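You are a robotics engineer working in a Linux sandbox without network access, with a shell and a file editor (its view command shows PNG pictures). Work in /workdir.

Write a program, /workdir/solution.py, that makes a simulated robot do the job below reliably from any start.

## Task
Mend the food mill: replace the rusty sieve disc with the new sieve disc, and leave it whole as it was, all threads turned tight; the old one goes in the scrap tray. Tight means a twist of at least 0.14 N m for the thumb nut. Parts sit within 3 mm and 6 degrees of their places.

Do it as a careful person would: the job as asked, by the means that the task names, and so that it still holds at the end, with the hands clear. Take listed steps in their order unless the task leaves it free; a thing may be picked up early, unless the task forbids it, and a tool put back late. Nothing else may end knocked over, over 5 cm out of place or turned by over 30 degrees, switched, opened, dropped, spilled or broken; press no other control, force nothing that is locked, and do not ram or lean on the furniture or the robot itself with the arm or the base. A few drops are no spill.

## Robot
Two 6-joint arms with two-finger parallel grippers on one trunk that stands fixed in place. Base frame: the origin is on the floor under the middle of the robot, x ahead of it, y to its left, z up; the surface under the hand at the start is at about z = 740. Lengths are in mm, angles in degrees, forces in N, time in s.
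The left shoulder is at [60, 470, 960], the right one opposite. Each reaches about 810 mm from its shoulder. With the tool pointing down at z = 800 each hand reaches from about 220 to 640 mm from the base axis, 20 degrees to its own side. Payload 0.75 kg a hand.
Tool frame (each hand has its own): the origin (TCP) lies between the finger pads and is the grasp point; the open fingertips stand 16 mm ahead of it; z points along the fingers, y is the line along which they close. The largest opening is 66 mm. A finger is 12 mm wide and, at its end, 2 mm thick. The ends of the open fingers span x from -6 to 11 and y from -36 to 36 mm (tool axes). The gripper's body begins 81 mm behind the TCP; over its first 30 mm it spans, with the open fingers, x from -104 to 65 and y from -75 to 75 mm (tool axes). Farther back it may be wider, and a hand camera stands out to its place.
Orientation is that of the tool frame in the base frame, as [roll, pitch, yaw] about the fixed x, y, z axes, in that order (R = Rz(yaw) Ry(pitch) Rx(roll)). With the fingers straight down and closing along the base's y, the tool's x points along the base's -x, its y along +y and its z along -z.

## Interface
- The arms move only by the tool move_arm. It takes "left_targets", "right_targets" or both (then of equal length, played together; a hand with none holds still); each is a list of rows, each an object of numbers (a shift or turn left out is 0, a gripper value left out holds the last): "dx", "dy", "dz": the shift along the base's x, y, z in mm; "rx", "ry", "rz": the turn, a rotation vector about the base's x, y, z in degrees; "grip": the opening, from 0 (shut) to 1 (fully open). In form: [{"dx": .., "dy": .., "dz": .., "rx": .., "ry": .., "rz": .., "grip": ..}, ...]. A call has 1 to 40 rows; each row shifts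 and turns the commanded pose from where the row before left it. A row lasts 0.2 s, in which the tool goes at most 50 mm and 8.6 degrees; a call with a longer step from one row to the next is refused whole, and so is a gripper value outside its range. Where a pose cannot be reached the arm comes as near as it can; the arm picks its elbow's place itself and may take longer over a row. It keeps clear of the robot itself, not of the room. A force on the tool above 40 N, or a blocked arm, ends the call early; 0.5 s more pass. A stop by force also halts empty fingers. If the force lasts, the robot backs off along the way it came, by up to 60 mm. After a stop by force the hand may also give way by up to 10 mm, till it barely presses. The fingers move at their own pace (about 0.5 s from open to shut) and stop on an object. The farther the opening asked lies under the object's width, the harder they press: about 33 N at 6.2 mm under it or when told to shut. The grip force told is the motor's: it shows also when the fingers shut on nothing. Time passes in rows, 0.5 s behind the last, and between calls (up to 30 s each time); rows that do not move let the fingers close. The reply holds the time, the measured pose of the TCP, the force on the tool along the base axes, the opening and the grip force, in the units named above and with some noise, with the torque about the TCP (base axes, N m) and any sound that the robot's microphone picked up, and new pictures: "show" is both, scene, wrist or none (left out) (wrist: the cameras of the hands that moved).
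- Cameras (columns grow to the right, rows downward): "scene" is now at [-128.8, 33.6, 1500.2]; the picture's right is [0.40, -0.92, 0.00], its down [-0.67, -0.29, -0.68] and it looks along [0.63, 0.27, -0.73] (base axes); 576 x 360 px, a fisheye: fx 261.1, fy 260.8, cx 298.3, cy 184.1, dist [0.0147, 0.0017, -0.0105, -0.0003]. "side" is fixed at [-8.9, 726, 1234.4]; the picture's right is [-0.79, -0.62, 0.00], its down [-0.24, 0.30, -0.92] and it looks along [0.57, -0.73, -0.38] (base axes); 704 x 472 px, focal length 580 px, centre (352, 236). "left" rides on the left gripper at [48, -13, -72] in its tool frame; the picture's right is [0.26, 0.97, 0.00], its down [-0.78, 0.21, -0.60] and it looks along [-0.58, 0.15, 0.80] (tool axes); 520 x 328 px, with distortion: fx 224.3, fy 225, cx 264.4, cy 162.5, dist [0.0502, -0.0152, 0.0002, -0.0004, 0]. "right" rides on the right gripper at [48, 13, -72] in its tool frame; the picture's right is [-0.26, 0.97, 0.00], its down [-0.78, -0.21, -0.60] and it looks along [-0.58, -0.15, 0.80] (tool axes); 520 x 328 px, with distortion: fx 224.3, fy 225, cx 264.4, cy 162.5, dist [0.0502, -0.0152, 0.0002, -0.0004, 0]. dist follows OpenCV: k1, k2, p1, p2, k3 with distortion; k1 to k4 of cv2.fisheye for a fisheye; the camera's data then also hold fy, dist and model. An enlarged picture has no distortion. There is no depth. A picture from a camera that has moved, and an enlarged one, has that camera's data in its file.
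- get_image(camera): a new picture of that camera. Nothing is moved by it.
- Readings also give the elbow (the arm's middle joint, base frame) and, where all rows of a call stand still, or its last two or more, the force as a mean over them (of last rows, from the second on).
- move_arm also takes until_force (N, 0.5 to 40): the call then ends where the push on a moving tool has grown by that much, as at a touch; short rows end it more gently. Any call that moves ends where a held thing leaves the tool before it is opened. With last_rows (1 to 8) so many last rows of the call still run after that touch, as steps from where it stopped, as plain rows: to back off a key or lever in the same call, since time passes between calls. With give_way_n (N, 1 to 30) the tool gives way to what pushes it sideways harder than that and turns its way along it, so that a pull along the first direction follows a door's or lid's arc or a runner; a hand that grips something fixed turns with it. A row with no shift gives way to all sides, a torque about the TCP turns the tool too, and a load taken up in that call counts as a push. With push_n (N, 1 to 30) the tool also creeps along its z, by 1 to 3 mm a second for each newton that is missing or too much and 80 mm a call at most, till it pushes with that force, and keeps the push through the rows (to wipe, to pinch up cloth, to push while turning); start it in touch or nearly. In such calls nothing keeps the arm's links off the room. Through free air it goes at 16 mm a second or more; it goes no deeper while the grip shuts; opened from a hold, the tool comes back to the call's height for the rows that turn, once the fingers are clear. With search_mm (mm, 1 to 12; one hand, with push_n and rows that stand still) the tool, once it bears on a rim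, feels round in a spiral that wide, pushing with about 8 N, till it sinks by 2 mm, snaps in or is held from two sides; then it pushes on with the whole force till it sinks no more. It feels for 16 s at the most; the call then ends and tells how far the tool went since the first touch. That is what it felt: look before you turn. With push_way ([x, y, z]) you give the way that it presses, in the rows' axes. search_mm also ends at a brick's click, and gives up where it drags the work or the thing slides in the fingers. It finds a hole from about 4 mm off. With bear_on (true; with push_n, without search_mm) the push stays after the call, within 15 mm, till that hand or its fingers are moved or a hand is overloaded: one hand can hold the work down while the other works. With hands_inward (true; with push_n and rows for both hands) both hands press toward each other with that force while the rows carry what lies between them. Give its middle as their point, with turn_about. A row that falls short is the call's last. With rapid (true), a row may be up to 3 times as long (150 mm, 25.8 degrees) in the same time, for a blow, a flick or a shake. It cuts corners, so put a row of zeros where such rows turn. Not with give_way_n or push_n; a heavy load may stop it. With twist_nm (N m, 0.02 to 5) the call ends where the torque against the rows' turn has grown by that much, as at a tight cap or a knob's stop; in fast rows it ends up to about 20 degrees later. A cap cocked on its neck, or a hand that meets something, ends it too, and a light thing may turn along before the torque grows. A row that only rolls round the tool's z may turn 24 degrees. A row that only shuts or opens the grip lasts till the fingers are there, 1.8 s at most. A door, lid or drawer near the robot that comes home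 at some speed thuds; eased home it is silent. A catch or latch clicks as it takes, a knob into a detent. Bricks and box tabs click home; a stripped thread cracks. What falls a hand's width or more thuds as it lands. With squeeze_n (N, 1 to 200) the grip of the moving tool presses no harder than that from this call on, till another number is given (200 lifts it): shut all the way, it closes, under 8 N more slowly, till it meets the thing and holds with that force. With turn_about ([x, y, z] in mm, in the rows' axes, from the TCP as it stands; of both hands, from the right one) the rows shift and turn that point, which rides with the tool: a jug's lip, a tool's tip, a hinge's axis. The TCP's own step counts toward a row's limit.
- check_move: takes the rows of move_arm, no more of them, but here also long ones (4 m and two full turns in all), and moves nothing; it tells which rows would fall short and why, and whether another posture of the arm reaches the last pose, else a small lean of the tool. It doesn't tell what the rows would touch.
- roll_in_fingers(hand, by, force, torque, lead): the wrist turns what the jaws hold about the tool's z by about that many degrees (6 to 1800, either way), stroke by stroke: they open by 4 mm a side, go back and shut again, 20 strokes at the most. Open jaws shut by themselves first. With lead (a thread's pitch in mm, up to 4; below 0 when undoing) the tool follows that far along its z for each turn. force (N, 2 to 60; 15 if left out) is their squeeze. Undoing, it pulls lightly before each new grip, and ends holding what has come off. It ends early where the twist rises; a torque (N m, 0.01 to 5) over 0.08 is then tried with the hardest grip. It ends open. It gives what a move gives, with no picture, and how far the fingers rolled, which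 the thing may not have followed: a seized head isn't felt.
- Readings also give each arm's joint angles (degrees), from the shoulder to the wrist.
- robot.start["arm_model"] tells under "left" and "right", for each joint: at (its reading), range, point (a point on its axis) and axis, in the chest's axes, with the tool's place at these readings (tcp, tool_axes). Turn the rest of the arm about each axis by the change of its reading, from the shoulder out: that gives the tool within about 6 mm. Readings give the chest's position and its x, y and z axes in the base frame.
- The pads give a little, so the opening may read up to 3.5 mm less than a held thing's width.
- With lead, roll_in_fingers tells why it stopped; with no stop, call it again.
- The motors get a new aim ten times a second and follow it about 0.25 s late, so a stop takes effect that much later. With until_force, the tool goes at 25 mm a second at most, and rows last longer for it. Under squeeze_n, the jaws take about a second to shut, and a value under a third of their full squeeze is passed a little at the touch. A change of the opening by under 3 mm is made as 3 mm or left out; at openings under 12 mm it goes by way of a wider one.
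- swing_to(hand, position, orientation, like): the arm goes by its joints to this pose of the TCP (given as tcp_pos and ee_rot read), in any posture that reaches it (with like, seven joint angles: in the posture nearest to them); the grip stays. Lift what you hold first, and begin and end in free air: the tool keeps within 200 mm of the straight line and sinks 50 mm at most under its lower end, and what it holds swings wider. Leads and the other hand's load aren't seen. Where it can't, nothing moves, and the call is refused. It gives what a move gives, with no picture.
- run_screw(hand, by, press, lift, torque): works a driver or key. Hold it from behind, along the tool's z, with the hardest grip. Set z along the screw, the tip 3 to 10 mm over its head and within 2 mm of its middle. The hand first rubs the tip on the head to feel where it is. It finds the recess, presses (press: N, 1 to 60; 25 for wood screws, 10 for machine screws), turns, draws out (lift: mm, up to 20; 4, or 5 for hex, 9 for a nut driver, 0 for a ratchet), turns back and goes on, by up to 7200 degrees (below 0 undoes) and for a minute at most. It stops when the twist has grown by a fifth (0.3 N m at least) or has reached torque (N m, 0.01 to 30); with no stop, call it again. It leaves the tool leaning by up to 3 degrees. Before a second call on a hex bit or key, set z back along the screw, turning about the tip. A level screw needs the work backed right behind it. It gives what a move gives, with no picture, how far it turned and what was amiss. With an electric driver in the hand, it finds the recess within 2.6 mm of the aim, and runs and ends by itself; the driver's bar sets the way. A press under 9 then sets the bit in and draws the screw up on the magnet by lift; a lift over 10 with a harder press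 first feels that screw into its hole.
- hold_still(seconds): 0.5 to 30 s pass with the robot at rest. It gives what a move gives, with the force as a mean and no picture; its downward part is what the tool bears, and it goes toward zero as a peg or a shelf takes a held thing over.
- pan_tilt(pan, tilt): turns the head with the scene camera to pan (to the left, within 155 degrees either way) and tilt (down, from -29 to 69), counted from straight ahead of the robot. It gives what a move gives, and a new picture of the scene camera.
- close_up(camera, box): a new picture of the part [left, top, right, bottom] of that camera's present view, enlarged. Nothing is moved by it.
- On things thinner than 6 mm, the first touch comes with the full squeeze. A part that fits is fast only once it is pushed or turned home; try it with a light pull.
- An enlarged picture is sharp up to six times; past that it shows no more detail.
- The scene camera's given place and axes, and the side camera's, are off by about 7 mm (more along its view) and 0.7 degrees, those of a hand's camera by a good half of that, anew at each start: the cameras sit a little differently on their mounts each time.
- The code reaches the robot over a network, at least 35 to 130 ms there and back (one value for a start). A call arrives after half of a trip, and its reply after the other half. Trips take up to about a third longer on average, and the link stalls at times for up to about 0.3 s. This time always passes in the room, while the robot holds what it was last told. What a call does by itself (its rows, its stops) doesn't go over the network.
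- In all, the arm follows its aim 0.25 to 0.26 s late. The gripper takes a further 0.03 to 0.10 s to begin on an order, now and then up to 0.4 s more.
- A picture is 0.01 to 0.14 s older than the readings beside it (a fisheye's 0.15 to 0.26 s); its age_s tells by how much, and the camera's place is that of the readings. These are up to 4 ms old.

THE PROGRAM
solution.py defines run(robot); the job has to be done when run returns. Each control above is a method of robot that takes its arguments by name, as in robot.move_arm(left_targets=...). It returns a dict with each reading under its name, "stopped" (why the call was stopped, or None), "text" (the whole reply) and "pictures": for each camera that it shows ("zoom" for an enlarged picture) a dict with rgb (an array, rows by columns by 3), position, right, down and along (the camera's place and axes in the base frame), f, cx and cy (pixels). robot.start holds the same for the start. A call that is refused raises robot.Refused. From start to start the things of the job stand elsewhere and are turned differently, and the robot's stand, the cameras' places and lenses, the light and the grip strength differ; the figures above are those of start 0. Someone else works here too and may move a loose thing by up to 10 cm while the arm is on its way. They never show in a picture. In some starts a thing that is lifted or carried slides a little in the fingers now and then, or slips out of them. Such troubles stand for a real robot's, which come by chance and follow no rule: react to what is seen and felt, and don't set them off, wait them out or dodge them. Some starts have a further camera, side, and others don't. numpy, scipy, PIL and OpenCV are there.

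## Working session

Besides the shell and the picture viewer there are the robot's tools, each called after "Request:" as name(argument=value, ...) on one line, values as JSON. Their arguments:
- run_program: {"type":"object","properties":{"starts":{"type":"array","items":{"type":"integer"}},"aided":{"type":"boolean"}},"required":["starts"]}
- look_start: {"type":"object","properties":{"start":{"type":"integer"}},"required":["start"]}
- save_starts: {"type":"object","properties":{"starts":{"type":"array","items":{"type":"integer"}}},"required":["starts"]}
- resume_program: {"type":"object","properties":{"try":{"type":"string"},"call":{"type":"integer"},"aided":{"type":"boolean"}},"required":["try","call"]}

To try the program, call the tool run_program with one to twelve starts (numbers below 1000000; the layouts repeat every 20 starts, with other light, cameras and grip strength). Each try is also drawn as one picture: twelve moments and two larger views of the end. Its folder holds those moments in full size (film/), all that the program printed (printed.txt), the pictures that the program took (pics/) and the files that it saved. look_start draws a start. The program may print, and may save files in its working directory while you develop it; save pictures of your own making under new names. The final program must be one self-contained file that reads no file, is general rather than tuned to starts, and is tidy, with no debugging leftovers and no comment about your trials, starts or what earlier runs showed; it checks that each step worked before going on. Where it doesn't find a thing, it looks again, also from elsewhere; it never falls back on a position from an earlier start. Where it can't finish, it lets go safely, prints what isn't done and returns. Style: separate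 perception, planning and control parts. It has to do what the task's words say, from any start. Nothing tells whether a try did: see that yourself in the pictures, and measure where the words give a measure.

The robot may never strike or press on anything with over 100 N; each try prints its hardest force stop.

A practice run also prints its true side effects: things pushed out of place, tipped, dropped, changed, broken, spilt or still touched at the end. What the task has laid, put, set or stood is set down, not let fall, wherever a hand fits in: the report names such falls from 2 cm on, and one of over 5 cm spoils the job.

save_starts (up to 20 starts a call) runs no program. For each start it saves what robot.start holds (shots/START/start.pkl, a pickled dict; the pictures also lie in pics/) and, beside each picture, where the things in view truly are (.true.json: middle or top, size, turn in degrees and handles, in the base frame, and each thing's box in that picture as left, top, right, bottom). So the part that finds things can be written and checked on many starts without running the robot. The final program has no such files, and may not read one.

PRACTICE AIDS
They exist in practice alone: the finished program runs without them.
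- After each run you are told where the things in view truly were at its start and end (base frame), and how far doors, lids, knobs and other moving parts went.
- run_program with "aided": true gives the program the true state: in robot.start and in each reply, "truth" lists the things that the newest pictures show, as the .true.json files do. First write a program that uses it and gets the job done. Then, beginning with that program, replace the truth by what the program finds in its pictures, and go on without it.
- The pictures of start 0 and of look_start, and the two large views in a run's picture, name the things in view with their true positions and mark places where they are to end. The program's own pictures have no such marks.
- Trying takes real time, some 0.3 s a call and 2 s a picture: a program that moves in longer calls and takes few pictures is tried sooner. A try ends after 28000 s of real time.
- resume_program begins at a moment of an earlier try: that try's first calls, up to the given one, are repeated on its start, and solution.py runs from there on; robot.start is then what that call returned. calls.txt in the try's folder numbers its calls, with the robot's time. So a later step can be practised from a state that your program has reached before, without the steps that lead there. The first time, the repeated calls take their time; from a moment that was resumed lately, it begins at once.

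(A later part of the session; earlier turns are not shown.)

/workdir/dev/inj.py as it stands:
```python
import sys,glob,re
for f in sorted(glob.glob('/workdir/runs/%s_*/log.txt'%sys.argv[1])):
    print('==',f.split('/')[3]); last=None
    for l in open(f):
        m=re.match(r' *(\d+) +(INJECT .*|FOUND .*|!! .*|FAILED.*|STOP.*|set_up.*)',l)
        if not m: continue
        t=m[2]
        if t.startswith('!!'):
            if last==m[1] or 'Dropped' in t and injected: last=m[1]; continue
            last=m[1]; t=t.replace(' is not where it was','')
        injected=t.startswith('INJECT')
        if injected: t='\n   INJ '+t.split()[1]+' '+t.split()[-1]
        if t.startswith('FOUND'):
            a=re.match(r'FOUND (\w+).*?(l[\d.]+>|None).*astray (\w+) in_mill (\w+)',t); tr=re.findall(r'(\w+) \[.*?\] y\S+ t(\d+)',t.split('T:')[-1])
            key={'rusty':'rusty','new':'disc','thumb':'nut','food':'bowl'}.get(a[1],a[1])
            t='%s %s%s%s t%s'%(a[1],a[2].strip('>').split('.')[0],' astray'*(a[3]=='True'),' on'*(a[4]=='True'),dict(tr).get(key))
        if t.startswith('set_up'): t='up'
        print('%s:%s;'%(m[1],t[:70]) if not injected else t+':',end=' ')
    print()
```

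```bash
cd /workdir; cat src/b_shape.py src/c_view.py
```

```text
# =============================================================================
# Shapes: things as sets of convex solids
# =============================================================================

RIM, SHOULDER, TIP = 92.0, 145.5, 162.8     # the bowl's rim; where the spindle's thread begins and ends
TRAY_FLOOR, PLATE = 4.0, 3.1                # how thick the tray's floor and a sieve disc are
KNOB, KNOB_WIDTH = (57, 0, 28), 21.6        # the crank's knob, in the crank's frame


class Solid:
    """A convex body, with points along its edges. A hollow one is open at the top."""

    def __init__(self, corners, step=3.0, hollow=False):
        hull = ConvexHull(corners)
        self.corners = hull.points[hull.vertices]
        self.planes = np.unique(hull.equations.round(4), axis=0)
        self.hollow = hollow
        normals, self.samples = hull.equations[:, :3], []
        for face, (triangle, neighbours) in enumerate(zip(hull.simplices, hull.neighbors)):
            for k, other in enumerate(neighbours):
                if other > face and normals[face] @ normals[other] < 0.9999:
                    a, b = hull.points[np.delete(triangle, k)]
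                    count = int(np.linalg.norm(b - a) / step) + 1
                    self.samples += [[a + (b - a) * (i + 0.5) / count, (b - a) / count,
                                      normals[face], normals[other]] for i in range(count)]

    def depth(self, points):
        """How far the points lie inside; negative outside."""
        return -(points @ self.planes[:, :3].T + self.planes[:, 3]).max(-1)

    def hides(self, eye, points, margin):
        """Whether the solid, grown by the margin, lies between the eye and each point."""
        near = points @ self.planes[:, :3].T + self.planes[:, 3] - margin
        far = self.planes[:, :3] @ eye + self.planes[:, 3] - margin
        crossing = near / np.where(near == far, 1e-9, near - far)
        enters = np.where(near > 0, np.where(far > 0, 2.0, crossing), 0.0).max(1)
        leaves = np.where((far > 0) & (near <= 0), crossing, 1.0)
        hidden = enters < leaves.min(1)
        if self.hollow:
            hidden &= (enters > 0) | (self.planes[leaves.argmin(1), 2] < 0.99)
        return hidden


def lathe(*profile, at=(0, 0), sides=24, **options):
    """A solid of revolution from (radius, height) pairs."""
    circle = np.array([heading(a) for a in np.arange(sides) * 360 / sides])
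    return Solid(np.vstack([circle * r + (*at, z) for r, z in profile]), **options)


def box(xs, ys, zs):
    return np.array([(x, y, z) for x in xs for y in ys for z in zs], float)


def lattice(low, high, spacing):
    """Points evenly spread through a box."""
    axes = [np.arange(a + (b - a) % spacing / 2, b + 1e-6, spacing) for a, b in zip(low, high)]
    return np.stack(np.meshgrid(*axes, indexing="ij"), -1).reshape(-1, 3)


def hoop(radius, height):
    return np.array([radius * heading(a) + height * UP for a in np.linspace(0, 360, int(1.6 * radius))])


def ring(radius, height, **options):
    """A circle on a flat top, or on the foot, such as the edge of a bore."""
    return lathe((radius, height + (0.02 if height else -0.02)), (0, height), **options)


class Shape:
    """A rigid thing in its own frame.

    Its marks hide nothing, its blanks show no edges, and its lining is further points to keep clear of.
    """

    def __init__(self, *solids, marks=(), blanks=(), lining=()):
        self.solids = (*solids, *blanks)
        samples = np.array([sample for solid in (*solids, *marks) for sample in solid.samples])
        self.points, self.spans, self.normals = samples[:, 0], samples[:, 1], samples[:, 2:]
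        self.sharp = (self.normals[:, 0] * self.normals[:, 1]).sum(1) < 0.6
        self.corners = np.vstack([solid.corners for solid in self.solids])
        self.skin = np.vstack([[sample[0] for solid in self.solids for sample in solid.samples], *lining])

    def layer(self, least, most, spacing=3.0):
        """Points on a lattice that lie between two depths inside; negative depths lie outside."""
        points = lattice(self.corners.min(0) + min(least, 0), self.corners.max(0) - min(least, 0), spacing)
        depths = np.max([solid.depth(points) for solid in self.solids], axis=0)
        return points[(depths > least) & (depths < most)]

    def hides(self, eye, points, margin=-0.1):
        hidden = np.zeros(len(points), bool)
        for solid in self.solids:
            hidden[~hidden] = solid.hides(eye, points[~hidden], margin)
        return hidden

    def edges(self, eye):
        """The edge points that an eye sees: place, outward way across, way along, and length."""
        rays = unit(self.points - eye)
        facing = np.einsum("nij,nj->ni", self.normals, rays) < 0
        seen = (facing[:, 0] != facing[:, 1]) | (facing.all(1) & self.sharp)
        seen[seen] = ~self.hides(eye, self.points[seen])
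        across = np.cross(self.spans[seen], rays[seen])
        across *= np.where((across * self.normals[seen].sum(1)).sum(1) < 0, -1, 1)[:, None]
        return self.points[seen], unit(across), unit(self.spans[seen]), np.linalg.norm(across, axis=1)


class Space:
    """The room that some bodies leave, over the bench."""

    def __init__(self, bodies):
        self.points = np.vstack([np.empty((0, 3))] + [carry(at, shape.skin) for shape, at in bodies])

    def room(self, bodies, most=20.0, floor=BENCH):
        """The least gap round some further bodies, as far as it matters."""
        least = most
        for shape, at in bodies:
            least = min(least, carry(at, shape.corners)[:, 2].min() - floor)
            local = carry(inverse(at), self.points)
            local = local[((local > shape.corners.min(0) - most) & (local < shape.corners.max(0) + most)).all(1)]
            if len(local):
                least = min(least, -max(solid.depth(local).max() for solid in shape.solids))
        return least


def finger(side):
    """One finger, with its tip's inner face in the plane y = 0."""
    return Shape(Solid(np.vstack([box((-2, 9), (0, 2), (16,)), box((-27, 28), (3, 27), (-42,)),
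                                  box((-20, 20), (5, 27), (-74,))]) * (1, side, 1)))


OPEN = 66.0                         # the gripper's largest opening
PAD = np.array([1.0, 0.0, 10.0])    # where the pads take a hub, in the tool frame
FINGERS = {side: finger(side) for side in (-1, 1)}
PALM = Shape(Solid(box((-21, 21), (-75, 75), (-96, -74))),
             Solid(box((-39, 28), (-26, 26), (-132, -85))),
             Solid(np.vstack([box((-118, -40), (-25, 25), (-118, -136)), box((-107,), (-25, 25), (-95,))])),
             Solid(np.vstack([box((21, 65), (-24, 24), (-80, -90)), box((55,), (-24, 24), (-69,))])),
             lathe((42, -132), (42, -225), sides=8))


# The robot's deck, and the columns of its arms.
BODY = Shape(Solid(box((0, 165), (-620, 620), (BENCH, 840)), 10),
             lining=[lattice((0, -620, 840), (165, 620, 840), 25),
                     *[hoop(80, height)[::4] + (60, y, 0) for y in (-470, 470) for height in range(860, 1000, 20)]])


def hand_at(tool, opening):
    """The shapes and poses of a hand: both fingers, then the palm."""
    return [(shape, tool @ pose((0, side * opening / 2, 0))) for side, shape in FINGERS.items()] + [(PALM, tool)]


def inner_radius(height):
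    """The radius of the bowl's inside."""
    return 83.85 - 0.536 * (RIM - height)


HANDLE = Solid(np.vstack([box((-193, -111), (-11.2, 11.2), (68, 79)), box((-190, -114), (-8.2, 8.2), (65, 82))]), 5)


def bowl_shape():
    peg = np.vstack([box((89.5, 99), (13.6, 19.5), (92, 100.2)), box((92.5, 96), (15.6, 17.5), (103.3,))])
    return Shape(lathe((4, 30), (4, SHOULDER), sides=16),
                 lathe((2.8, SHOULDER), (2.8, TIP - 0.9), (2.05, TIP), sides=16),
                 HANDLE, *[Solid(peg * (x, y, 1), 5) for x in (1, -1) for y in (1, -1)],
                 *[lathe((7.6, 0), (7.6, 7.3), at=88 * heading(a)[:2], sides=12) for a in (90, 210, 330)],
                 marks=[ring(radius, RIM, sides=72, step=9) for radius in (83.85, 88.55)],
                 blanks=[lathe((53, 26), (88.4, RIM), sides=36, step=8, hollow=True),
                         *[Solid(box((88 * x, 102 * x), (-20, 20), (88, RIM))) for x in (1, -1)],
                         *[Solid(box((55, 91), (-3, 3), (4, 30)) @ turn((0, 0, -a)), 8) for a in (90, 210, 330)]],
                 lining=[hoop(inner_radius(height), height) for height in np.arange(RIM, 33, -4)])


def tray_shape():
    def square(half, corner, *heights):
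        return np.vstack([box((-half, half), (corner - half, half - corner), heights),
                          box((corner - half, half - corner), (-half, half), heights)])
    return Shape(Solid(np.vstack([square(73, 8, 0), square(75, 8, 25)]), 6, hollow=True),
                 marks=[Solid(square(71, 6, 25, 25.02), 6)])


def leaflet_shape():
    def stand(xs):
        return np.vstack([box(xs, (-96, 96), (0,)), box(xs, (58,), (265,))])
    return Shape(Solid(stand((-210, 210)), 10), blanks=[Solid(stand((x, x + 20)), 10) for x in range(-190, 190, 40)])


def disc_shape():
    return Shape(lathe((53.1, 0), (53.1, PLATE), sides=48, step=8), lathe((10.1, PLATE), (10.1, 26.3)),
                 marks=[ring(5, 26.3)], lining=[hoop(radius, PLATE) for radius in range(14, 54, 4)])


def paddle_shape():
    blade = np.vstack([box((12.6, 51), (-2, 2), (0.5, 10.1)), box((12.6, 26.5), (-2, 2), (29.2,))])
    return Shape(lathe((9.1, 22.7), (9.1, 87.7)), *[Solid(blade @ turn((0, 0, a))) for a in (0, 120, 240)],
                 marks=[ring(5.1, 87.7)])


def bridge_shape():
    return Shape(lathe((15.95, 0), (15.95, 21.9)),
                 *[Solid(box((14.5 * x, 100.6 * x), (-12.75, 12.75), (0.5, 6)), 5) for x in (1, -1)],
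                 marks=[ring(10, 21.9)])


def crank_shape():
    return Shape(lathe((11.8, 0), (11.8, 20.5)), Solid(box((10, 65.5), (-6.6, 6.6), (0.6, 5.1))),
                 lathe((6.5, 5.1), (10.8, 17.2), (10.8, 34), (9.6, 36.8), (7.5, 38), at=KNOB[:2]),
                 marks=[ring(4.8, 20.5), ring(4.8, 0)])


def nut_shape():
    return Shape(lathe((14.95, 5.6), (14.95, 15.7)), lathe((7.6, 0), (8.8, 1.2), (8.8, 5.6)),
                 marks=[ring(3.7, 15.7), ring(3.7, 0)])


class Thing:
    """Something of the job: what it is like, and where it was last seen.

    Its frame lies on its axis at its foot. It looks the same after a turn by its period (0: any
    turn). A part of the mill has a seat (the height of its foot in the mill), and a hub of some
    width that the pads take at the height of its grip; a fallen one may also be taken at its other
    holds. Its bore begins at some height, and has to get past the steps of the spindle.
    """

    def __init__(self, name, shape, colour, period, seat=0, grip=0, width=0, holds=(), bore=0, rest=0,
                 passes=(TIP, SHOULDER)):
        self.name, self.shape, self.colour, self.period = name, shape, colour, period
        self.seat, self.grip, self.width, self.bore, self.rest = seat, grip, width, bore, rest
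        self.gates = [height - seat - bore for height in passes]
        self.height = shape.corners[:, 2].max()
        self.radius = np.linalg.norm(shape.corners[:, :2], axis=1).max()
        self.holds = [(0, 0, grip), *holds]
        self.middle = shape.corners.mean(0)
        self.core = shape.layer(0.5, np.inf, 2.0) if seat else None
        self.pose = None
        self.missing = False                # it has to be looked for
        self.in_mill = False                # it is on the spindle
        self.astray = False                 # it lies loose in, on or against the bowl
        self.yaw_in_mill = 0.0
        self.mishaps = 0

    @property
    def placed(self):
        return self.shape, self.pose

    @property
    def outline(self):
        return carry(self.pose, self.shape.corners)


# =============================================================================
# Perception: pictures and the calibration of the arms on the bench's grain
# =============================================================================

class View:
    """A picture with its lens and its pose (x right, y down, z along)."""

    def __init__(self, picture):
        self.rgb = np.asarray(picture["rgb"])
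        self.height, self.width = self.rgb.shape[:2]
        self.focal = np.array([picture["f"], picture.get("fy", picture["f"])], float)
        self.centre = np.array([picture["cx"], picture["cy"]], float) - 0.5
        self.model = picture.get("model")
        self.dist = np.asarray(picture.get("dist", np.zeros(5)), float)
        self.pose = self.read_pose = picture_pose(picture)
        self.side = self.q = self.tensor = None
        self.hands = []             # the bodies of the robot that may hide something

    @property
    def eye(self):
        return self.pose[:3, 3]

    def project(self, points):
        """Pixels of points; those far off the line of sight land outside the picture."""
        local = carry(inverse(self.pose), points)
        depth = local[..., 2]
        ahead = depth > 0.4 * np.linalg.norm(local, axis=-1)
        flat = local[..., :2] / np.where(ahead, depth, 1.0)[..., None]
        r2 = (flat ** 2).sum(-1)
        k = self.dist
        if self.model == "fisheye":
            r = np.sqrt(r2) + 1e-9
            a = np.arctan(r)
            gain = a * (1 + k[0] * a ** 2 + k[1] * a ** 4 + k[2] * a ** 6 + k[3] * a ** 8) / r
            flat = flat * gain[..., None]
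        elif k.any():
            x, y = flat[..., 0], flat[..., 1]
            gain = 1 + k[0] * r2 + k[1] * r2 ** 2 + k[4] * r2 ** 3
            flat = np.stack([x * gain + 2 * k[2] * x * y + k[3] * (r2 + 2 * x * x),
                             y * gain + 2 * k[3] * x * y + k[2] * (r2 + 2 * y * y)], -1)
        return np.where(ahead[..., None], flat * self.focal + self.centre, -1e4)

    def inside(self, pixels, margin=0):
        return ((pixels >= margin) & (pixels <= np.array([self.width, self.height]) - 1 - margin)).all(-1)

    def scale(self, points):
        """Pixels per mm at these points."""
        return self.focal[0] / np.maximum((points - self.eye) @ self.pose[:3, 2], 1.0)


def sample(image, pixels, smooth=True):
    """The image's values at an array of pixels with two leading axes."""
    pixels = pixels.astype(np.float32)
    return cv2.remap(image, pixels[..., 0], pixels[..., 1],
                     cv2.INTER_LINEAR if smooth else cv2.INTER_NEAREST)


def colour_mask(view, colour):
    """The pixels that show bare wood, or that could show a thing of this colour."""
    levels = np.log(cv2.GaussianBlur(view.rgb, (0, 0), 0.8).astype(np.float32) + 4)
    redness, yellowness = levels[..., 0] - levels[..., 1], levels[..., 1] - levels[..., 2]
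    dark = levels.max(2) < np.log(50)
    wood = (yellowness > 0.25) & (yellowness > 0.9 * redness) & (redness > 0.05) & ~dark
    return {"wood": wood, "any": ~wood, "steel": ~wood & (redness < 0.4) & ~dark, "red": redness > 0.85,
            "rust": ~wood & (redness > 0.2), "black": ~wood & (levels.max(2) < np.log(120))}[colour]


def tint(view, colour):
    """For each pixel, from -1 to 1, how much it looks like a part of this colour against the bowl's inside."""
    red, green, blue = cv2.GaussianBlur(view.rgb, (0, 0), 1.3).astype(np.float32).transpose(2, 0, 1) + 4
    if colour == "red":
        return np.clip((red - green - np.abs(green - blue) - 45) / 30, -1, 1)
    if colour == "black":
        return np.clip(3 * np.log(55 / np.maximum(red, 2 * red - blue)), -1, 1)
    if colour == "rust":
        return np.minimum(np.clip((np.log(red / green) - 0.25) * 10, -1, 1), 2.0 * colour_mask(view, "any") - 1)
    return np.clip(4 * np.log(blue / 110), -1, 1)


class Grain:
    """The bench's grain in one view, laid flat on a grid."""

    STEP = 1.5
    XS, YS = np.arange(180, 800, STEP), np.arange(-720, 720, STEP)
    GRID = np.stack([*np.meshgrid(XS, YS), np.full((len(YS), len(XS)), BENCH)], -1)
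    HALF = 16

    def __init__(self, view):
        self.pose = view.pose
        wood = cv2.morphologyEx(colour_mask(view, "wood").astype(np.uint8), cv2.MORPH_CLOSE, np.ones((3, 3)))
        wood = cv2.erode(wood, np.ones((7, 7), np.uint8), borderValue=0)
        pixels = view.project(self.GRID)
        slant = np.linalg.norm(self.GRID - view.eye, axis=-1) / (view.eye[2] - BENCH)
        pixels[np.sqrt(slant) / view.scale(self.GRID) > 3.0] = -99
        self.mask = sample(wood, pixels, smooth=False).astype(np.float32)
        grey = sample(np.log(view.rgb.astype(np.float32).mean(2) + 10), pixels) * self.mask
        fine, coarse = (cv2.GaussianBlur(grey, (0, 0), s) / (cv2.GaussianBlur(self.mask, (0, 0), s) + 1e-6)
                        for s in (0.9, 4))
        self.detail = (fine - coarse) * self.mask
        self.whole = cv2.blur(self.mask, (2 * self.HALF + 1,) * 2) > 0.97

    def matches(self, other, reach):
        """Patches seen in both: their rays in either camera and a 2 x 2 weight."""
        half, rim, rows = self.HALF, self.HALF + reach, []
        both = (self.whole & other.whole)[rim:-rim:22, rim:-rim:22]
        for i, j in np.argwhere(both) * 22 + rim:
            score = cv2.matchTemplate(other.detail[i - rim:i + rim + 1, j - rim:j + rim + 1],
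                                      self.detail[i - half:i + half + 1, j - half:j + half + 1],
                                      cv2.TM_CCOEFF_NORMED)
            _, peak, _, (x, y) = cv2.minMaxLoc(score)
            if peak < 0.6 or min(x, y) < 1 or max(x, y) > 2 * reach - 1:
                continue
            n = score[y - 1:y + 2, x - 1:x + 2]
            skew = (n[0, 2] + n[2, 0] - n[2, 2] - n[0, 0]) / 4
            bend = np.array([[2 * peak - n[1, 2] - n[1, 0], skew], [skew, 2 * peak - n[2, 1] - n[0, 1]]])
            sharpness, ways = np.linalg.eigh(bend)
            if sharpness[0] < 0.005:
                continue
            fine = np.linalg.solve(bend, [(n[1, 2] - n[1, 0]) / 2, (n[2, 1] - n[0, 1]) / 2])
            if np.abs(fine).max() < 1.2:
                shift = np.r_[(np.array([x, y]) - reach + fine) * self.STEP, 0]
                rows.append(np.r_[self.GRID[i, j], self.GRID[i, j] + shift,
                                  (ways * np.sqrt(sharpness / 0.2)).T.ravel()])
        if len(rows) < 8:
            return np.empty((0, 10))
        rows = np.array(rows)
        _, agree = cv2.findHomography(rows[:, 0:2].copy(), rows[:, 3:5].copy(), cv2.RANSAC, 2.0)
        if agree is None or agree.sum() < 8:
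            return np.empty((0, 10))
        rows = rows[agree[:, 0] > 0]
        return np.c_[carry(inverse(self.pose), rows[:, 0:3]), carry(inverse(other.pose), rows[:, 3:6]),
                     rows[:, 6:]]


def match_views(views, *reaches):
    """Grain matches of each view with those that overlap it most, led by both views' indices.

    The first reach is for views of the same arm, the second for those of different arms.
    """
    grains = [Grain(view) for view in views]
    cover = np.array([grain.whole[::8, ::8].ravel() for grain in grains], np.float32)
    overlap = cover @ cover.T
    np.fill_diagonal(overlap, 0)
    sides = np.array([view.side for view in views])
    pairs = set()
    for i, view in enumerate(views):
        for group, count in ((sides == view.side, 6), (sides != view.side, 2)):
            best = np.argsort(-overlap[i] * group)[:count]
            pairs |= {(min(i, j), max(i, j)) for j in best if group[j] and overlap[i, j] > 40}
    found = [((i, j), grains[i].matches(grains[j], reaches[int(sides[i] != sides[j])])) for i, j in sorted(pairs)]
    return np.vstack([np.empty((0, 12))] + [np.c_[np.tile(pair, (len(m), 1)), m] for pair, m in found])


def grain_equations(matches, cameras, scale):
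    """Normal equations of the grain matches for a shift and turn of each camera, and the gaps."""
    spots, slopes, heights = [], [], 0
    index = matches[:, :2].astype(int)
    for column, rays in ((0, matches[:, 2:5]), (1, matches[:, 5:8])):
        t = cameras[index[:, column]]
        rays = np.einsum("nij,nj->ni", t[:, :3, :3], rays)
        height = t[:, 2, 3] - BENCH
        rays *= (-height / rays[:, 2])[:, None]
        flatten = np.concatenate([np.tile(np.eye(2), (len(rays), 1, 1)),
                                  -rays[:, :2, None] / rays[:, 2:, None]], 2)
        spots.append(t[:, :2, 3] + rays[:, :2])
        slopes.append(np.concatenate([flatten, -np.radians(flatten @ cross_matrix(rays))], 2))
        heights = heights + height
    weights = matches[:, 8:].reshape(-1, 2, 2) * (600 / heights)[:, None, None]
    gaps = np.einsum("nij,nj->ni", weights, spots[0] - spots[1])
    slopes = weights @ np.concatenate([slopes[0], -slopes[1]], 2)
    trust = 0.3 / (scale ** 2 + (gaps ** 2).sum(1))
    normal, pull = np.zeros((6 * len(cameras),) * 2), np.zeros(6 * len(cameras))
    for pair in np.unique(index, axis=0):
        rows = (index == pair).all(1)
        columns = (6 * pair[:, None] + np.arange(6)).ravel()
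        normal[np.ix_(columns, columns)] += np.einsum("n,nij,nik->jk", trust[rows], slopes[rows], slopes[rows])
        pull[columns] += np.einsum("n,nij,ni->j", trust[rows], slopes[rows], gaps[rows])
    return normal, pull, gaps


def calibrate(chains, views):
    """Fits both arms' errors so that all hand pictures agree about the bench's grain.

    Gives the typical disagreement that is left, in mm.
    """
    sides = list(chains)
    for side in sides:
        chains[side].learn_read_mount([view for view in views if view.side == side])
    spread = np.tile(Chain.SPREAD, (2, 1))
    spread[0, [0, 6, 7]] = 1e-3         # the first arm fixes where the frame lies on the bench
    count = spread.size
    spread = np.r_[spread.ravel(), np.tile([0.15, 0.15, 0.15, 0.04, 0.04, 0.04], len(views))]

    def cameras(x):
        errors = dict(zip(sides, x[:count].reshape(2, -1)))
        return np.array([displaced(chains[v.side].true_camera(v.q, v.read_pose, errors[v.side]), noise)
                         for v, noise in zip(views, x[count:].reshape(-1, 6))])

    x = np.r_[np.concatenate([chains[side].errors for side in sides]), np.zeros(6 * len(views))]
    for *reaches, scale in ((28, 28, 3.0), (12, 50, 2.0), (6, 12, 1.0), (4, 4, 0.4)):
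        for view, camera in zip(views, cameras(x)):
            view.pose = camera
        matches = match_views(views, *reaches)
        if len(matches) < 200:
            return np.inf
        here = cameras(x)
        effects = [np.concatenate([difference(*pair) for pair in zip(here, cameras(x + 0.01 * e))]) / 0.01
                   for e in np.eye(len(x))[:count]]
        effects = np.c_[np.array(effects).T, np.eye(6 * len(views))]
        for _ in range(5):
            normal, pull, gaps = grain_equations(matches, cameras(x), scale)
            x = x - np.linalg.solve(effects.T @ normal @ effects + np.diag(spread ** -2),
                                    effects.T @ pull + x / spread ** 2)
    for side, errors in zip(sides, x[:count].reshape(2, -1)):
        chains[side].errors = errors
    x[count:] = 0
    for view, camera in zip(views, cameras(x)):
        view.pose = camera
    shared = sum(views[i].side != views[j].side for i, j in matches[:, :2].astype(int))
    return np.median(np.abs(grain_equations(matches, cameras(x), scale)[2])) if shared > 20 else np.inf
```

```bash
cd /workdir; cat src/e_plan.py src/i_hand.py
```

```text
# =============================================================================
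# Planning: grasps, places, viewpoints and routes
# =============================================================================

TILT = 26.0                         # the hand leans by this, so that the spindle passes its palm
SPARE = 14.0                        # how much wider than a hub the fingers open
HOVER = 45.0                        # the hand waits this far over a grasp
LEEWAY = 25.0                       # room round a carried part, which may slide in the fingers
SLACK = 1.5                         # by so much a part on the spindle can yield to the hand
UPRIGHT = 15.0                      # a part that leans more than this has fallen over
TIPPED, LEANED = 24.0, 32.0         # how a disc slopes when it is taken by its rim from the bench, and when it is left
MIDWAY = np.array([300, 0, BENCH])  # both arms reach the bench round here
WORKTOP = (238, -600), (680, 490)   # corners of the part of the bench where things may be put


def ease(chain, *tools):
    """How comfortably an arm reaches all these poses; negative where it doesn't."""
    least = np.inf
    for tool in tools:
        q = chain.posture(tool)
        room = chain.room(q)
        if room < 3:
            return -1.0
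        least = min(least, min(room, 25) * (1 - abs(q[3]) / 250 - abs(q[5]) / 600))
    return least


def grasp_at(hold, azimuth, tilt, roll=0):
    """The tool's pose in a part's frame, when the pads lie on either side of a point."""
    return pose(hold, hand_axes(azimuth, tilt, roll)) @ pose(-PAD)


def pinched(grasp):
    """Whether a grasp takes a disc by the two faces of its rim."""
    return abs(grasp[2, 1]) > 0.7


def width_for(part, grasp):
    return PLATE if pinched(grasp) else part.width


def opening_for(part, grasp):
    """How wide the fingers open round a part."""
    return OPEN if pinched(grasp) and not part.astray else width_for(part, grasp) + SPARE


def drawn_back(tool, grasp, far):
    """A tool's pose on its way off a part: straight up from a hub, along the fingers from a rim."""
    return tool @ pose((0, 0, -far)) if pinched(grasp) else raised(tool, far)


def standing(part):
    """A part's pose without the little lean that it may have."""
    if part.astray or lean_of(part.pose) > UPRIGHT:
        return part.pose
    return upright(*carry(part.pose, (0, 0, part.grip)) - part.grip * UP, yaw_of(part.pose))


def alike_poses(part, at):
    """The poses in which a part looks the same as in this one."""
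    return [at @ upright(0, 0, 0, yaw) for yaw in range(0, 360, part.period or 10)]


def lift_for(part):
    """How far over its seat a part is clear of the spindle."""
    return TIP - part.seat + LEEWAY


def way_out(scene, part):
    """How far a part has to be lifted from where it lies."""
    if part.in_mill:
        return lift_for(part) - scene.off_seat(part)[1]
    if part.astray:
        return max(HOVER, BENCH + RIM + LEEWAY - part.outline[:, 2].min())
    space = Space(scene.placed(part))
    needed = min(space.room([part.placed], 5, 0) - 1, 4)
    return next((height - 5 for height in np.arange(10, HOVER + 1, 5)
                 if space.room([(part.shape, raised(part.pose, height))], 5, 0) < needed), HOVER)


def worth(chain, space, part, at, grasp, lift, needed=2.0):
    """How good it is to take or leave a part at a pose with a grasp; negative without the needed room."""
    tool, opening = at @ grasp, opening_for(part, grasp)
    if tool[2, 2] > -0.3:
        return -1.0
    way = [drawn_back(tool, grasp, far) for far in (0, 10, 22, 45, max(lift, 60))]
    comfort = ease(chain, tool, raised(tool, lift), *(way[-1:] if pinched(grasp) else []))
    if comfort < 0:
        return -1.0
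    room, own = 10.0, Space([(part.shape, at)])
    for hand in (hand_at(step, opening) for step in way):
        room = min(room, space.room(hand, 10, BENCH - 3), 10 if own.room(hand, 4, 0) > 0.5 else 0)
        if room < needed:
            return -1.0
    return comfort + room + own.room(hand_at(tool, opening), 4, 0)


def best_seat(chain, space, scene, part, grasp, needed=2.0):
    """The worth of seating a part with a grasp, and the pose for it; rather just as it was than only alike."""
    poses = alike_poses(part, scene.seat(part))
    values = np.array([worth(chain, space, part, at, grasp, lift_for(part), needed) for at in poses])
    values[1:] *= 0.1 if part.period else 1
    return values.max(), poses[values.argmax()]


def grasps_for(chain, space, part, at, lift, needed=2.0):
    """The grasps that take an upright part at a pose, with their worth, best first."""
    grasps = [grasp_at(part.holds[0], azimuth, TILT) for azimuth in range(0, 360, 10)]
    options = [(worth(chain, space, part, at, grasp, lift, needed), grasp) for grasp in grasps]
    return sorted((option for option in options if option[0] > 0), key=lambda option: -option[0])


def grasp_for_seat(chain, space, scene, part, at):
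    """The best grasp that takes a part at a pose and also seats it, or None."""
    options = grasps_for(chain, space, part, at, HOVER)
    if part.period:
        options = [(min(value, best_seat(chain, space, scene, part, grasp)[0]), grasp) for value, grasp in options]
    value, grasp = max(options, key=lambda option: option[0], default=(-1, None))
    return grasp if value > 0 else None


def places_for(chain, scene, space, part, grasp, near, rest=np.eye(4)):
    """Poses on the bench at which a held part can be left, those near a point first.

    A disc that is held by its rim is left sloping, hub up, so that it settles flat.
    """
    if pinched(grasp):
        rest = lowered_to(part, pose(rotation=turn((0, -LEANED, 0))), 0)
    spots = grid(*WORKTOP, 20)
    reach = np.linalg.norm((spots - chain.shoulder)[:, :2], axis=1)
    cost = np.linalg.norm((spots - near)[:, :2], axis=1) + 0.8 * np.abs(reach - 420)
    for thing in scene.things:
        if thing.pose is not None and thing is not part:
            low = carry(thing.pose, thing.shape.skin[::4])
            gaps = np.linalg.norm(spots[:, None, :2] - low[:, :2], axis=2).min(1)
            gaps[np.linalg.norm((spots - thing.pose[:3, 3])[:, :2], axis=1) < 80] = 0
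            cost += np.where(gaps < 40, np.inf, 3 * np.maximum(min(part.radius, 55) + 55 - gaps, 0))
    options = [(cost[i] + 0.7 * abs(swerve), i, swerve) for i in np.flatnonzero((reach < 680) & np.isfinite(cost))
               for swerve in (0, 30, -30, 60, -60, 90, -90)]
    facing = azimuth_of((rest @ grasp)[:3, 2])
    for _, i, swerve in sorted(options)[:600]:
        at = upright(*spots[i], azimuth_of(spots[i] - chain.shoulder) + swerve - facing) @ rest
        outline = carry(at, part.shape.corners)[:, :2]
        if ((outline >= WORKTOP[0]) & (outline <= WORKTOP[1])).all() and (
                space.room([(part.shape, at)], 30, 0) > 18 and worth(chain, space, part, at, grasp, HOVER) > 12):
            yield at


def free_to_rise(space, part, at, lift):
    return all(space.room([(part.shape, raised(at, height))], 3, 0) >= -2 for height in np.arange(15, lift, 10))


def regrasps(chain, scene, space, part, at, lift, rests):
    """Grasps on a fallen part at a pose, each with a place on the bench where it leaves it in one of these rests."""
    def handy(tool):
        return tool[2, 2] < -0.35 and abs(tool[2, 1]) < 0.55

    if not free_to_rise(space, part, at, lift):
        return
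    grasps = [grasp_at(hold, azimuth, tilt, roll) for hold in part.holds for azimuth in range(0, 360, 10)
              for tilt in range(0, 180, 13) for roll in (0, 180)]
    options = [(worth(chain, space, part, at, grasp, lift), grasp) for grasp in grasps if handy(at @ grasp)]
    options = sorted(((value - 20 * abs((at @ grasp)[2, 1]), grasp) for value, grasp in options if value > 0),
                     key=lambda option: -option[0])
    for rest in rests:
        ways = [(grasp, alike_rest) for _, grasp in options for alike_rest in alike_poses(part, rest)
                if handy(alike_rest @ grasp) and Space([]).room(hand_at(alike_rest @ grasp, OPEN), 1, 0) > 0]
        for grasp, alike_rest in ways[::len(ways) // 20 + 1]:
            places = places_for(chain, scene, space, part, grasp, at[:3, 3], alike_rest)
            yield from ((grasp, place) for place in itertools.islice(places, 1))


def pinches(chains, scene, space, disc, lift):
    """Steps that set a disc up by its rim, best first. If it stands on its hub, the shutting fingers tip it."""
    poses, own = alike_poses(disc, disc.pose), Space([disc.placed])
    if lean_of(disc.pose) > 140 and not disc.astray:
        foot, floor = disc.height * UP, disc.outline[:, 2].min()
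        poses += [lowered_to(disc, upright(*carry(disc.pose, foot), yaw) @ pose(rotation=turn((0, 180 + TIPPED, 0)))
                             @ pose(-foot), floor) for yaw in range(0, 360, 10)]
    grasps = [grasp_at((disc.radius - 8, 0, PLATE / 2), 180, 90, roll) for roll in (90, -90)]
    options = [(worth(chain, space, disc, at, grasp, lift), chain, at, grasp) for at in poses for grasp in grasps
               if own.room(hand_at(at @ grasp, opening_for(disc, grasp)), 4, 0) > 3
               and space.room(hand_at(at @ grasp, PLATE), 3, 0) > 1 for chain in chains]
    for value, chain, at, grasp in sorted(options, key=lambda option: -option[0]):
        if value > 0 and free_to_rise(space, disc, at, lift):
            places = places_for(chain, scene, space, disc, grasp, at[:3, 3])
            yield from ((chain, at, grasp, place) for place in itertools.islice(places, 1))


def righting(chains, scene, space, part):
    """A step for a fallen part, or None: an arm's chain, the part's pose in the fingers, the grasp, and a new place.

    The part then lies more nearly upright, or else so that a further step can make it so.
    """
    def steps(at, lift, rests):
        return ((chain, at, *step) for chain in chains for step in regrasps(chain, scene, space, part, at, lift, rests))

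    def better(at):
        return [rest for rest in rests if lean_of(rest) < max(lean_of(at) - UPRIGHT, 1)]

    rests, lift = sorted(rests_of(part), key=lean_of), way_out(scene, part)
    best = next(steps(part.pose, lift, better(part.pose)), None)
    if not best and part in scene.discs:
        best = next(pinches(chains, scene, space, part, lift), None)
    for step in [] if best else itertools.islice(steps(part.pose, lift, rests), 0, 40, 4):
        if next(steps(step[-1], HOVER, better(step[-1])), None):
            return step
        best = best or (step if part.astray else None)
    return best


def viewpoints(chain, space, point, distance, elevations):
    """Postures from which an arm's camera sees a point: (comfort, the camera's place, joints)."""
    mount = chain.mount()
    sight = mount[:3, :3] @ unit(np.array([0, -0.25, 1]))
    radial, found = azimuth_of(point - chain.shoulder), []
    for elevation in elevations:
        for azimuth in radial + np.arange(-105, 106, 15):
            for roll in (0, 35, -35):
                axes = hand_axes(azimuth, 67 - elevation, roll)
                tool = pose(point - axes @ (distance * sight + mount[:3, 3]), axes)
                comfort = ease(chain, tool)
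                if comfort > 4 and space.room(hand_at(tool, OPEN), 25) > 20:
                    found.append((comfort - abs(roll) / 10, carry(tool, mount[:3, 3]), chain.posture(tool)))
    return found


def sweep(start, goal):
    """Joint readings along the even way between two postures."""
    count = int((np.abs(goal - start) / (3.5, 3.5, 4, 7, 7, 7.5)).max()) + 1
    return [start + (goal - start) * i / count for i in range(1, count + 1)]


def straight(chain, q, shift):
    """Joint readings from a posture along a straight shift, as far as the arm can."""
    tool, path = chain.true_pose(q), [q]
    count = int(np.ceil(np.linalg.norm(shift) / 20))
    for i in range(1, count + 1):
        q = chain.true_joints(shifted(tool, shift * i / count), q)
        if chain.room(q) < 1:
            break
        path.append(q)
    return path


def route(chain, room, start, goal, margin):
    """Joint readings that lead to a posture and keep some room (a function of the joints); or None.

    Less than the margin will do on the way out of a tight place, and if there is no other way.
    """
    def clear(path, needed):
        return all(room(q) >= needed for q in path)

    def way_up(q, height):
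        for aside in [np.zeros(3)] + [far * heading(azimuth) for far in (40, 80) for azimuth in range(0, 360, 45)]:
            path = straight(chain, q, aside)
            path += straight(chain, path[-1], max(height - chain.true_pose(q)[2, 3], 0) * UP)[1:]
            if clear(path, min(12, room(q) - 2)):
                return path

    ways = {}
    for needed in (0.8 * margin, min(10, room(start) - 2, room(goal) - 2)):
        for folded, height in itertools.product((False, True), (0, 830, 880, 930, 980, 1040, 1100)):
            if height not in ways:
                ways[height] = way_up(start, height), way_up(goal, height)
            up, down = ways[height]
            if up and down:
                stops = [up[-1], *[np.r_[q[0], 5, 70, 0, 85, q[5]] for q in (start, goal) if folded], down[-1]]
                across = [q for a, b in zip(stops, stops[1:]) for q in sweep(a, b)]
                if clear(across, needed):
                    return up[1:] + across + down[::-1][1:]


def stroke_range(chain, nut):
    """How an arm can best turn the nut: the hand's tilt, and its azimuths as a run of tens."""
    for tilt in (0, 8, 16, 24):
        runs, last = [[]], None
        for azimuth in range(-360, 361, 10):
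            tool = stroke_pose(nut, azimuth, tilt)
            q = chain.posture(raised(tool, 12))
            fine = chain.room(q) > 3 and chain.room(chain.posture(tool)) > 3
            if not fine or (last is not None and np.abs(q - last).max() > 25):
                runs.append([])
            if fine:
                runs[-1].append(azimuth)
            last = q if fine else None
        run = max(runs, key=len)
        if len(run) >= 9:
            spare = max(len(run) - 31, 0) // 2
            return tilt, run[spare:len(run) - spare]
    return None, []


def stroke_pose(nut, azimuth, tilt):
    """The tool's pose for turning the nut."""
    return pose(nut[:3, 3] + (9.5 + tilt / 10) * UP, hand_axes(azimuth, tilt)) @ pose((0, 0, -PAD[2]))


def posture_over(chain, tool, height):
    """A posture at some height over a pose; near the end of the arm's reach, the fingers lean outward."""
    outward = azimuth_of(tool[:3, 3] - chain.shoulder)
    for lean in (0, 4, 8, 12):
        q = chain.posture(displaced(tool, np.r_[height * UP, lean * heading(outward - 90)]))
        if chain.room(q) > 3:
            return q


def resting_posture(chain):
    """Where an arm waits, out of the way and out of the head's sight."""
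    return chain.posture(pose((300, 430 * np.sign(chain.shoulder[1]), 1050), hand_axes(0, 0)))


def calibration_postures(chain, space):
    """Postures that show the bench from many sides, with each joint at many angles."""
    side = np.sign(chain.shoulder[1])
    for x, y, z, azimuth, tilt, roll in [
            (330, 380, 1000, 40, 0, 0), (400, 430, 930, -20, 20, -70), (300, 330, 920, 100, 22, 110),
            (430, 300, 1040, 40, 25, 130), (380, 200, 1000, 80, 25, 100), (300, 160, 1060, -60, 15, -10),
            (400, 80, 1010, 60, 15, 0), (330, 30, 1000, 40, 25, -130), (420, 150, 1060, -10, 25, -160),
            (400, 280, 950, -60, 28, -130), (440, 380, 960, 40, 25, 140), (290, 250, 1080, 210, 20, -170)]:
        tools = [pose((x, side * y, z + more), hand_axes(-side * azimuth, tilt, -side * roll)) for more in (0, 40)]
        for tool in tools:
            if chain.room(chain.posture(tool)) > 3 and space.room(hand_at(tool, OPEN), 40) > 35:
                yield chain.posture(tool)
                break


# =============================================================================
# Control: taking, leaving and seating parts
# =============================================================================

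class Handler:
    """Moves parts between the mill and the bench, guided by the cameras."""

    def __init__(self, team, eyes, scene):
        self.team, self.eyes, self.scene = team, eyes, scene

    def hover_over(self, part):
        """How far over its grasp a hand can safely look at a part."""
        if part.in_mill:
            return max(HOVER, TIP + 22 - part.seat - part.grip)
        return max(HOVER + 15, way_out(self.scene, part))

    def locate(self, arm, part, shift):
        """Sees from where the hand is just where a part lies."""
        scene = self.scene
        if part.in_mill or part.astray:
            view = self.eyes.look(arm, scene.bowl.outline, 0)
            scene.follow_mill([view], shift)
            found = part.astray or scene.refit(part, [view], freedom(1.5, 8, 3, 4), least=0.25)
        else:
            found = scene.refit(part, [self.eyes.look(arm, part.outline, shift + 5)], freedom(shift, 6, 2))
        if not found:
            raise Lost(part)

    def pick(self, arm, part, grasp, tip=np.eye(4)):
        """Takes a part and lifts it clear; the fingers may tip it as they shut."""
        def before(far):
            return drawn_back(standing(part) @ tip @ grasp, grasp, far)

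        arm.focus = PAD
        self.team.travel(arm, arm.chain.posture(before(self.hover_over(part))))
        self.locate(arm, part, 8)
        arm.grip(opening_for(part, grasp))
        arm.slide(before(24), 15, across=1.5, height=3, angle=1.5)
        self.locate(arm, part, 3)
        arm.slide(before(8), 8, across=1.0, height=3, angle=1.0)
        if arm.slide(before(0), 8) > 4 or abs(arm.grip(0) - width_for(part, grasp) + 1.5) > 3:
            raise Lost(part)
        arm.load, arm.grasp = part, grasp
        self.lift(arm)

    def lift(self, arm):
        """Draws the held part straight up, off the spindle or the bench; leaves it if it sticks."""
        part, start = arm.load, arm.tool
        height = max(way_out(self.scene, part), 5)
        for rise_to in np.linspace(min(9, height / 2), height, int(height / 25) + 2):
            arm.follow(arm.line(raised(start, rise_to), 6), free=False)
            if arm.force[2] < -4:
                arm.lower(start, past=0)
                self.withdraw(arm, part)
                raise Stuck(part)
        self.feel_grip(arm)
        if part.in_mill and way_out(self.scene, part) > 5:
            arm.follow(straight(arm.chain, arm.q, way_out(self.scene, part) * UP))
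        part.in_mill = part.astray = False

    def withdraw(self, arm, part):
        """Opens the fingers and takes them away from a part."""
        arm.load = None
        arm.grip(opening_for(part, arm.grasp))
        away = drawn_back(arm.tool, arm.grasp, self.hover_over(part)) - arm.tool
        arm.follow(straight(arm.chain, arm.q, away[:3, 3]))

    def feel_grip(self, arm):
        """Looks how the held part sits in the fingers."""
        view = self.eyes.look(arm, arm.load.outline, 15)
        return self.eyes.check_grip(arm, [view]) or self.eyes.check_grip(arm, [view], 2.0)

    def put_down(self, arm, at, into=None):
        """Sets the held part down at a pose, which may be inside some thing, and lets go."""
        part = arm.load
        self.team.travel(arm, arm.chain.posture(raised(at @ arm.grasp, HOVER)))
        self.feel_grip(arm)
        if into and not self.scene.refit(into, [self.eyes.look(arm, into.outline)], freedom(8, 4), least=0.25):
            raise Lost(into)
        arm.focus = inverse(arm.grasp)[:3, 3]
        arm.slide(raised(at @ arm.grasp, 12), 10, across=2, height=3, angle=1)
        arm.lower(at @ arm.grasp)
        self.withdraw(arm, part)
        part.pose = pose((*part.pose[:2, 3], at[2, 3]), at[:3, :3])

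    def align(self, arm, watcher, goal, height):
        """Brings the held part in line with the spindle, at a height over its seat."""
        part = arm.load
        for _ in range(4):
            views = [self.eyes.look(arm, np.vstack([self.scene.bowl.outline, part.outline]), 0)]
            views += [self.eyes.watch(watcher, part)] if watcher else []
            self.scene.follow_mill(views, 3)
            if not (self.eyes.check_grip(arm, views, 0.5) or self.eyes.check_grip(arm, views, 1.5)):
                raise Trouble(f"the {part.name} can't be seen in the fingers")
            arm.focus = carry(inverse(arm.grasp), (0, 0, part.bore))
            error = arm.error(goal(height))
            if np.linalg.norm(error[:2]) < 0.5 and np.linalg.norm(error[3:]) < 1.0:
                break
            arm.settle(goal(height), across=0.4, height=2.5, angle=0.6)
            if np.linalg.norm(error[:2]) < 1.5 and np.linalg.norm(error[3:]) < 2.0:
                break

    def thread_on(self, arm):
        """Lowers the held part over the spindle onto its seat."""
        part = arm.load

        def goal(height):
            return raised(self.scene.seat(part), height) @ arm.grasp

        self.team.travel(arm, arm.chain.posture(goal(lift_for(part))))
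        self.feel_grip(arm)
        gates, setbacks = list(part.gates), 0
        arm.slide(goal(lift_for(part)), 10, across=1.5, height=3, angle=1.5)
        height, watcher = lift_for(part), self.eyes.post(arm)
        while True:
            self.align(arm, watcher, goal, height)
            gates = [gate for gate in gates if gate + 8 < height]
            stop = gates[0] + 5 if gates else part.rest
            part.in_mill = stop < part.gates[0]
            left = arm.lower(goal(stop), past=0 if gates else 6)
            if left < 3 and not gates:
                return
            setbacks += left >= 3
            if setbacks > 6:
                raise Trouble(f"the {part.name} doesn't go onto its seat")
            height = stop + left + (6 if left >= 3 else 0)
            if left >= 3:
                arm.follow(arm.line(goal(height), 6), free=False)

    def swing_crank(self, twist):
        """Turns the crank back by a twist, or some of it: the fingers shut gently round where its knob belongs."""
        scene, crank = self.scene, self.scene.crank
        goal = scene.seat(crank) @ upright(0, 0, 0, twist - np.clip(twist, -14, 14))
        space = self.team.things(crank)
        for arm in self.team.nearest_first(goal[:3, 3]):
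            tools = [goal @ grasp_at(KNOB, azimuth, tilt) for azimuth in (0, 180) for tilt in (0, 15, -15, 30)]
            tools = [tool for tool in tools
                     if ease(arm.chain, tool, raised(tool, 35)) > 0 and space.room(hand_at(tool, OPEN)) > 3]
            if tools:
                arm.focus = PAD
                self.team.travel(arm, arm.chain.posture(raised(tools[0], 35)))
                arm.grip(OPEN)
                arm.slide(tools[0], 8, across=0.6, height=3, angle=1.5)
                arm.grip(KNOB_WIDTH, 3)
                arm.grip(KNOB_WIDTH + SPARE)
                arm.follow(straight(arm.chain, arm.q, 35 * UP))
                return
        raise Trouble("the crank's knob is out of reach")
```

```bash
cd /workdir; cat dev/offline.py 2>/dev/null || cat offline.py; cat dev/mk.sh; cat dev/m_inj2.py; cat inj.py; cat dev/ed.py; ls dev; ls
```

```text
from cases import *
def team_at(run,call):
    S=pickle.load(open(f'/workdir/runs/{run}/states.pkl','rb')); st=S[max(c for c in S if c<=call)]
    sc,by=scene_at(run,call); r=type('R',(),{})(); r.start=start(int(run.split('start')[1])); T=Team(r,sc)
    for a,d in zip(T.arms,st['arms']):
        a.chain.__dict__.update(d['chain']); a.trim=d['trim']; a.q=d.get('q',d['aim']-(a.aim_for(d['aim'])-d['aim'])); a.load=by.get(d['load']); a.grasp=d['grasp']; a.opening=d.get('opening',a.load.width if a.load else 42)
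    return T,sc
#!/bin/bash
# mk.sh main [resume tuple] [until]
cd /workdir; (cat src/*.py dev/spy.py; echo "RESUME=${2:-None}; UNTIL=${3:-None}"; cat dev/$1.py) > solution.py; python -m py_compile solution.py && python -m pyflakes solution.py 2>/dev/null | head
def run(robot):
    robot=Robot(robot); job=JOB[0]=restore(robot,*RESUME[:2]) if RESUME else Job(robot)
    rng=np.random.default_rng(int(abs(robot.start['left_tcp_pos'][0])*10)+SEED); left={p.name:COUNT for p in job.scene.parts if any(k in p.name for k in WHICH)}
    job.MOST_STEPS=150
    _go=Team.go
    def go(self,arm,path):
        part=arm.load
        if part and path and left.get(part.name) and not pinched(arm.grasp) and lean_of(part.pose)<10:
            r=[np.linalg.norm((arm.chain.true_pose(q)@inverse(arm.grasp)-job.scene.bowl.pose)[:2,3]) for q in path]
            near=[i for i,x in enumerate(r) if 12<x<140]
            if near:
                left[part.name]-=1; k=rng.choice(near)+1
                arm.follow(path[:k])
                P('INJECT',part.name,brief(part.pose),'r%d'%r[k-1])
                arm.load=None; arm.grip(part.width+8); robot.hold_still(seconds=1.5); arm.grip(0)
                raise Dropped(part)
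        _go(self,arm,path)
    Team.go=go
    guarded(lambda: stepwise(job,UNTIL))
SEED=0; COUNT=3; WHICH=('disc',)
def sub(f,a,b,n=1):
    s=open('/workdir/src/'+f.removesuffix('.py')+'.py').read(); assert a in s,(f,a); open('/workdir/src/'+f.removesuffix('.py')+'.py','w').write(s.replace(a,b,n))
def between(f,a,b,new):
    s=open('/workdir/src/'+f.removesuffix('.py')+'.py').read(); i=s.index(a); j=s.index(b,i) if b else len(s); open('/workdir/src/'+f.removesuffix('.py')+'.py','w').write(s[:i]+new+s[j:])
D.pkl
base0.py
cal0.py
cal_s0.pkl
cal_s0.py
cases.py
dims.py
dr.py
e1.py
ed.py
exp1.py
exp10.py
exp11.py
exp12.py
exp13.py
exp2.py
exp3.py
exp4.py
exp5.py
exp6.py
exp7.py
exp8.py
exp9.py
fitdims.py
fric.py
hdr.py
inj.py
kin0.py
layouts.py
lf.py
lf2.py
lg.sh
load.py
m_dbg.py
m_drift.py
m_drop.py
m_flip.py
m_inj.py
m_inj2.py
m_job.py
m_ov.py
m_press.py
m_probe.py
m_survey.py
m_t.py
mk.sh
mont.py
mv0.pkl
offline.py
peer_fn.py
showv.py
slips.py
sm.py
spy.py
stiff.py
sv.py
t1.py
t_104.py
t_a.py
t_body.py
t_bowl.py
t_cal.py
t_fit.py
t_id.py
t_id2.py
t_nut.py
t_out.py
t_p2.py
t_peer0.py
t_peer1.py
t_peer2.py
t_pinch.py
t_plan.py
t_post.py
t_reach.py
t_right.py
t_route.py
t_scan.py
t_seat.py
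t_show.py
t_yaw.py
views0.pkl
__pycache__
dev
env.sh
pics
runs
shots
solution.py
src
src_bak_038
src_bak_048
src_bak_051
start0
tab.pycat: inj.py: No such file or directory
```

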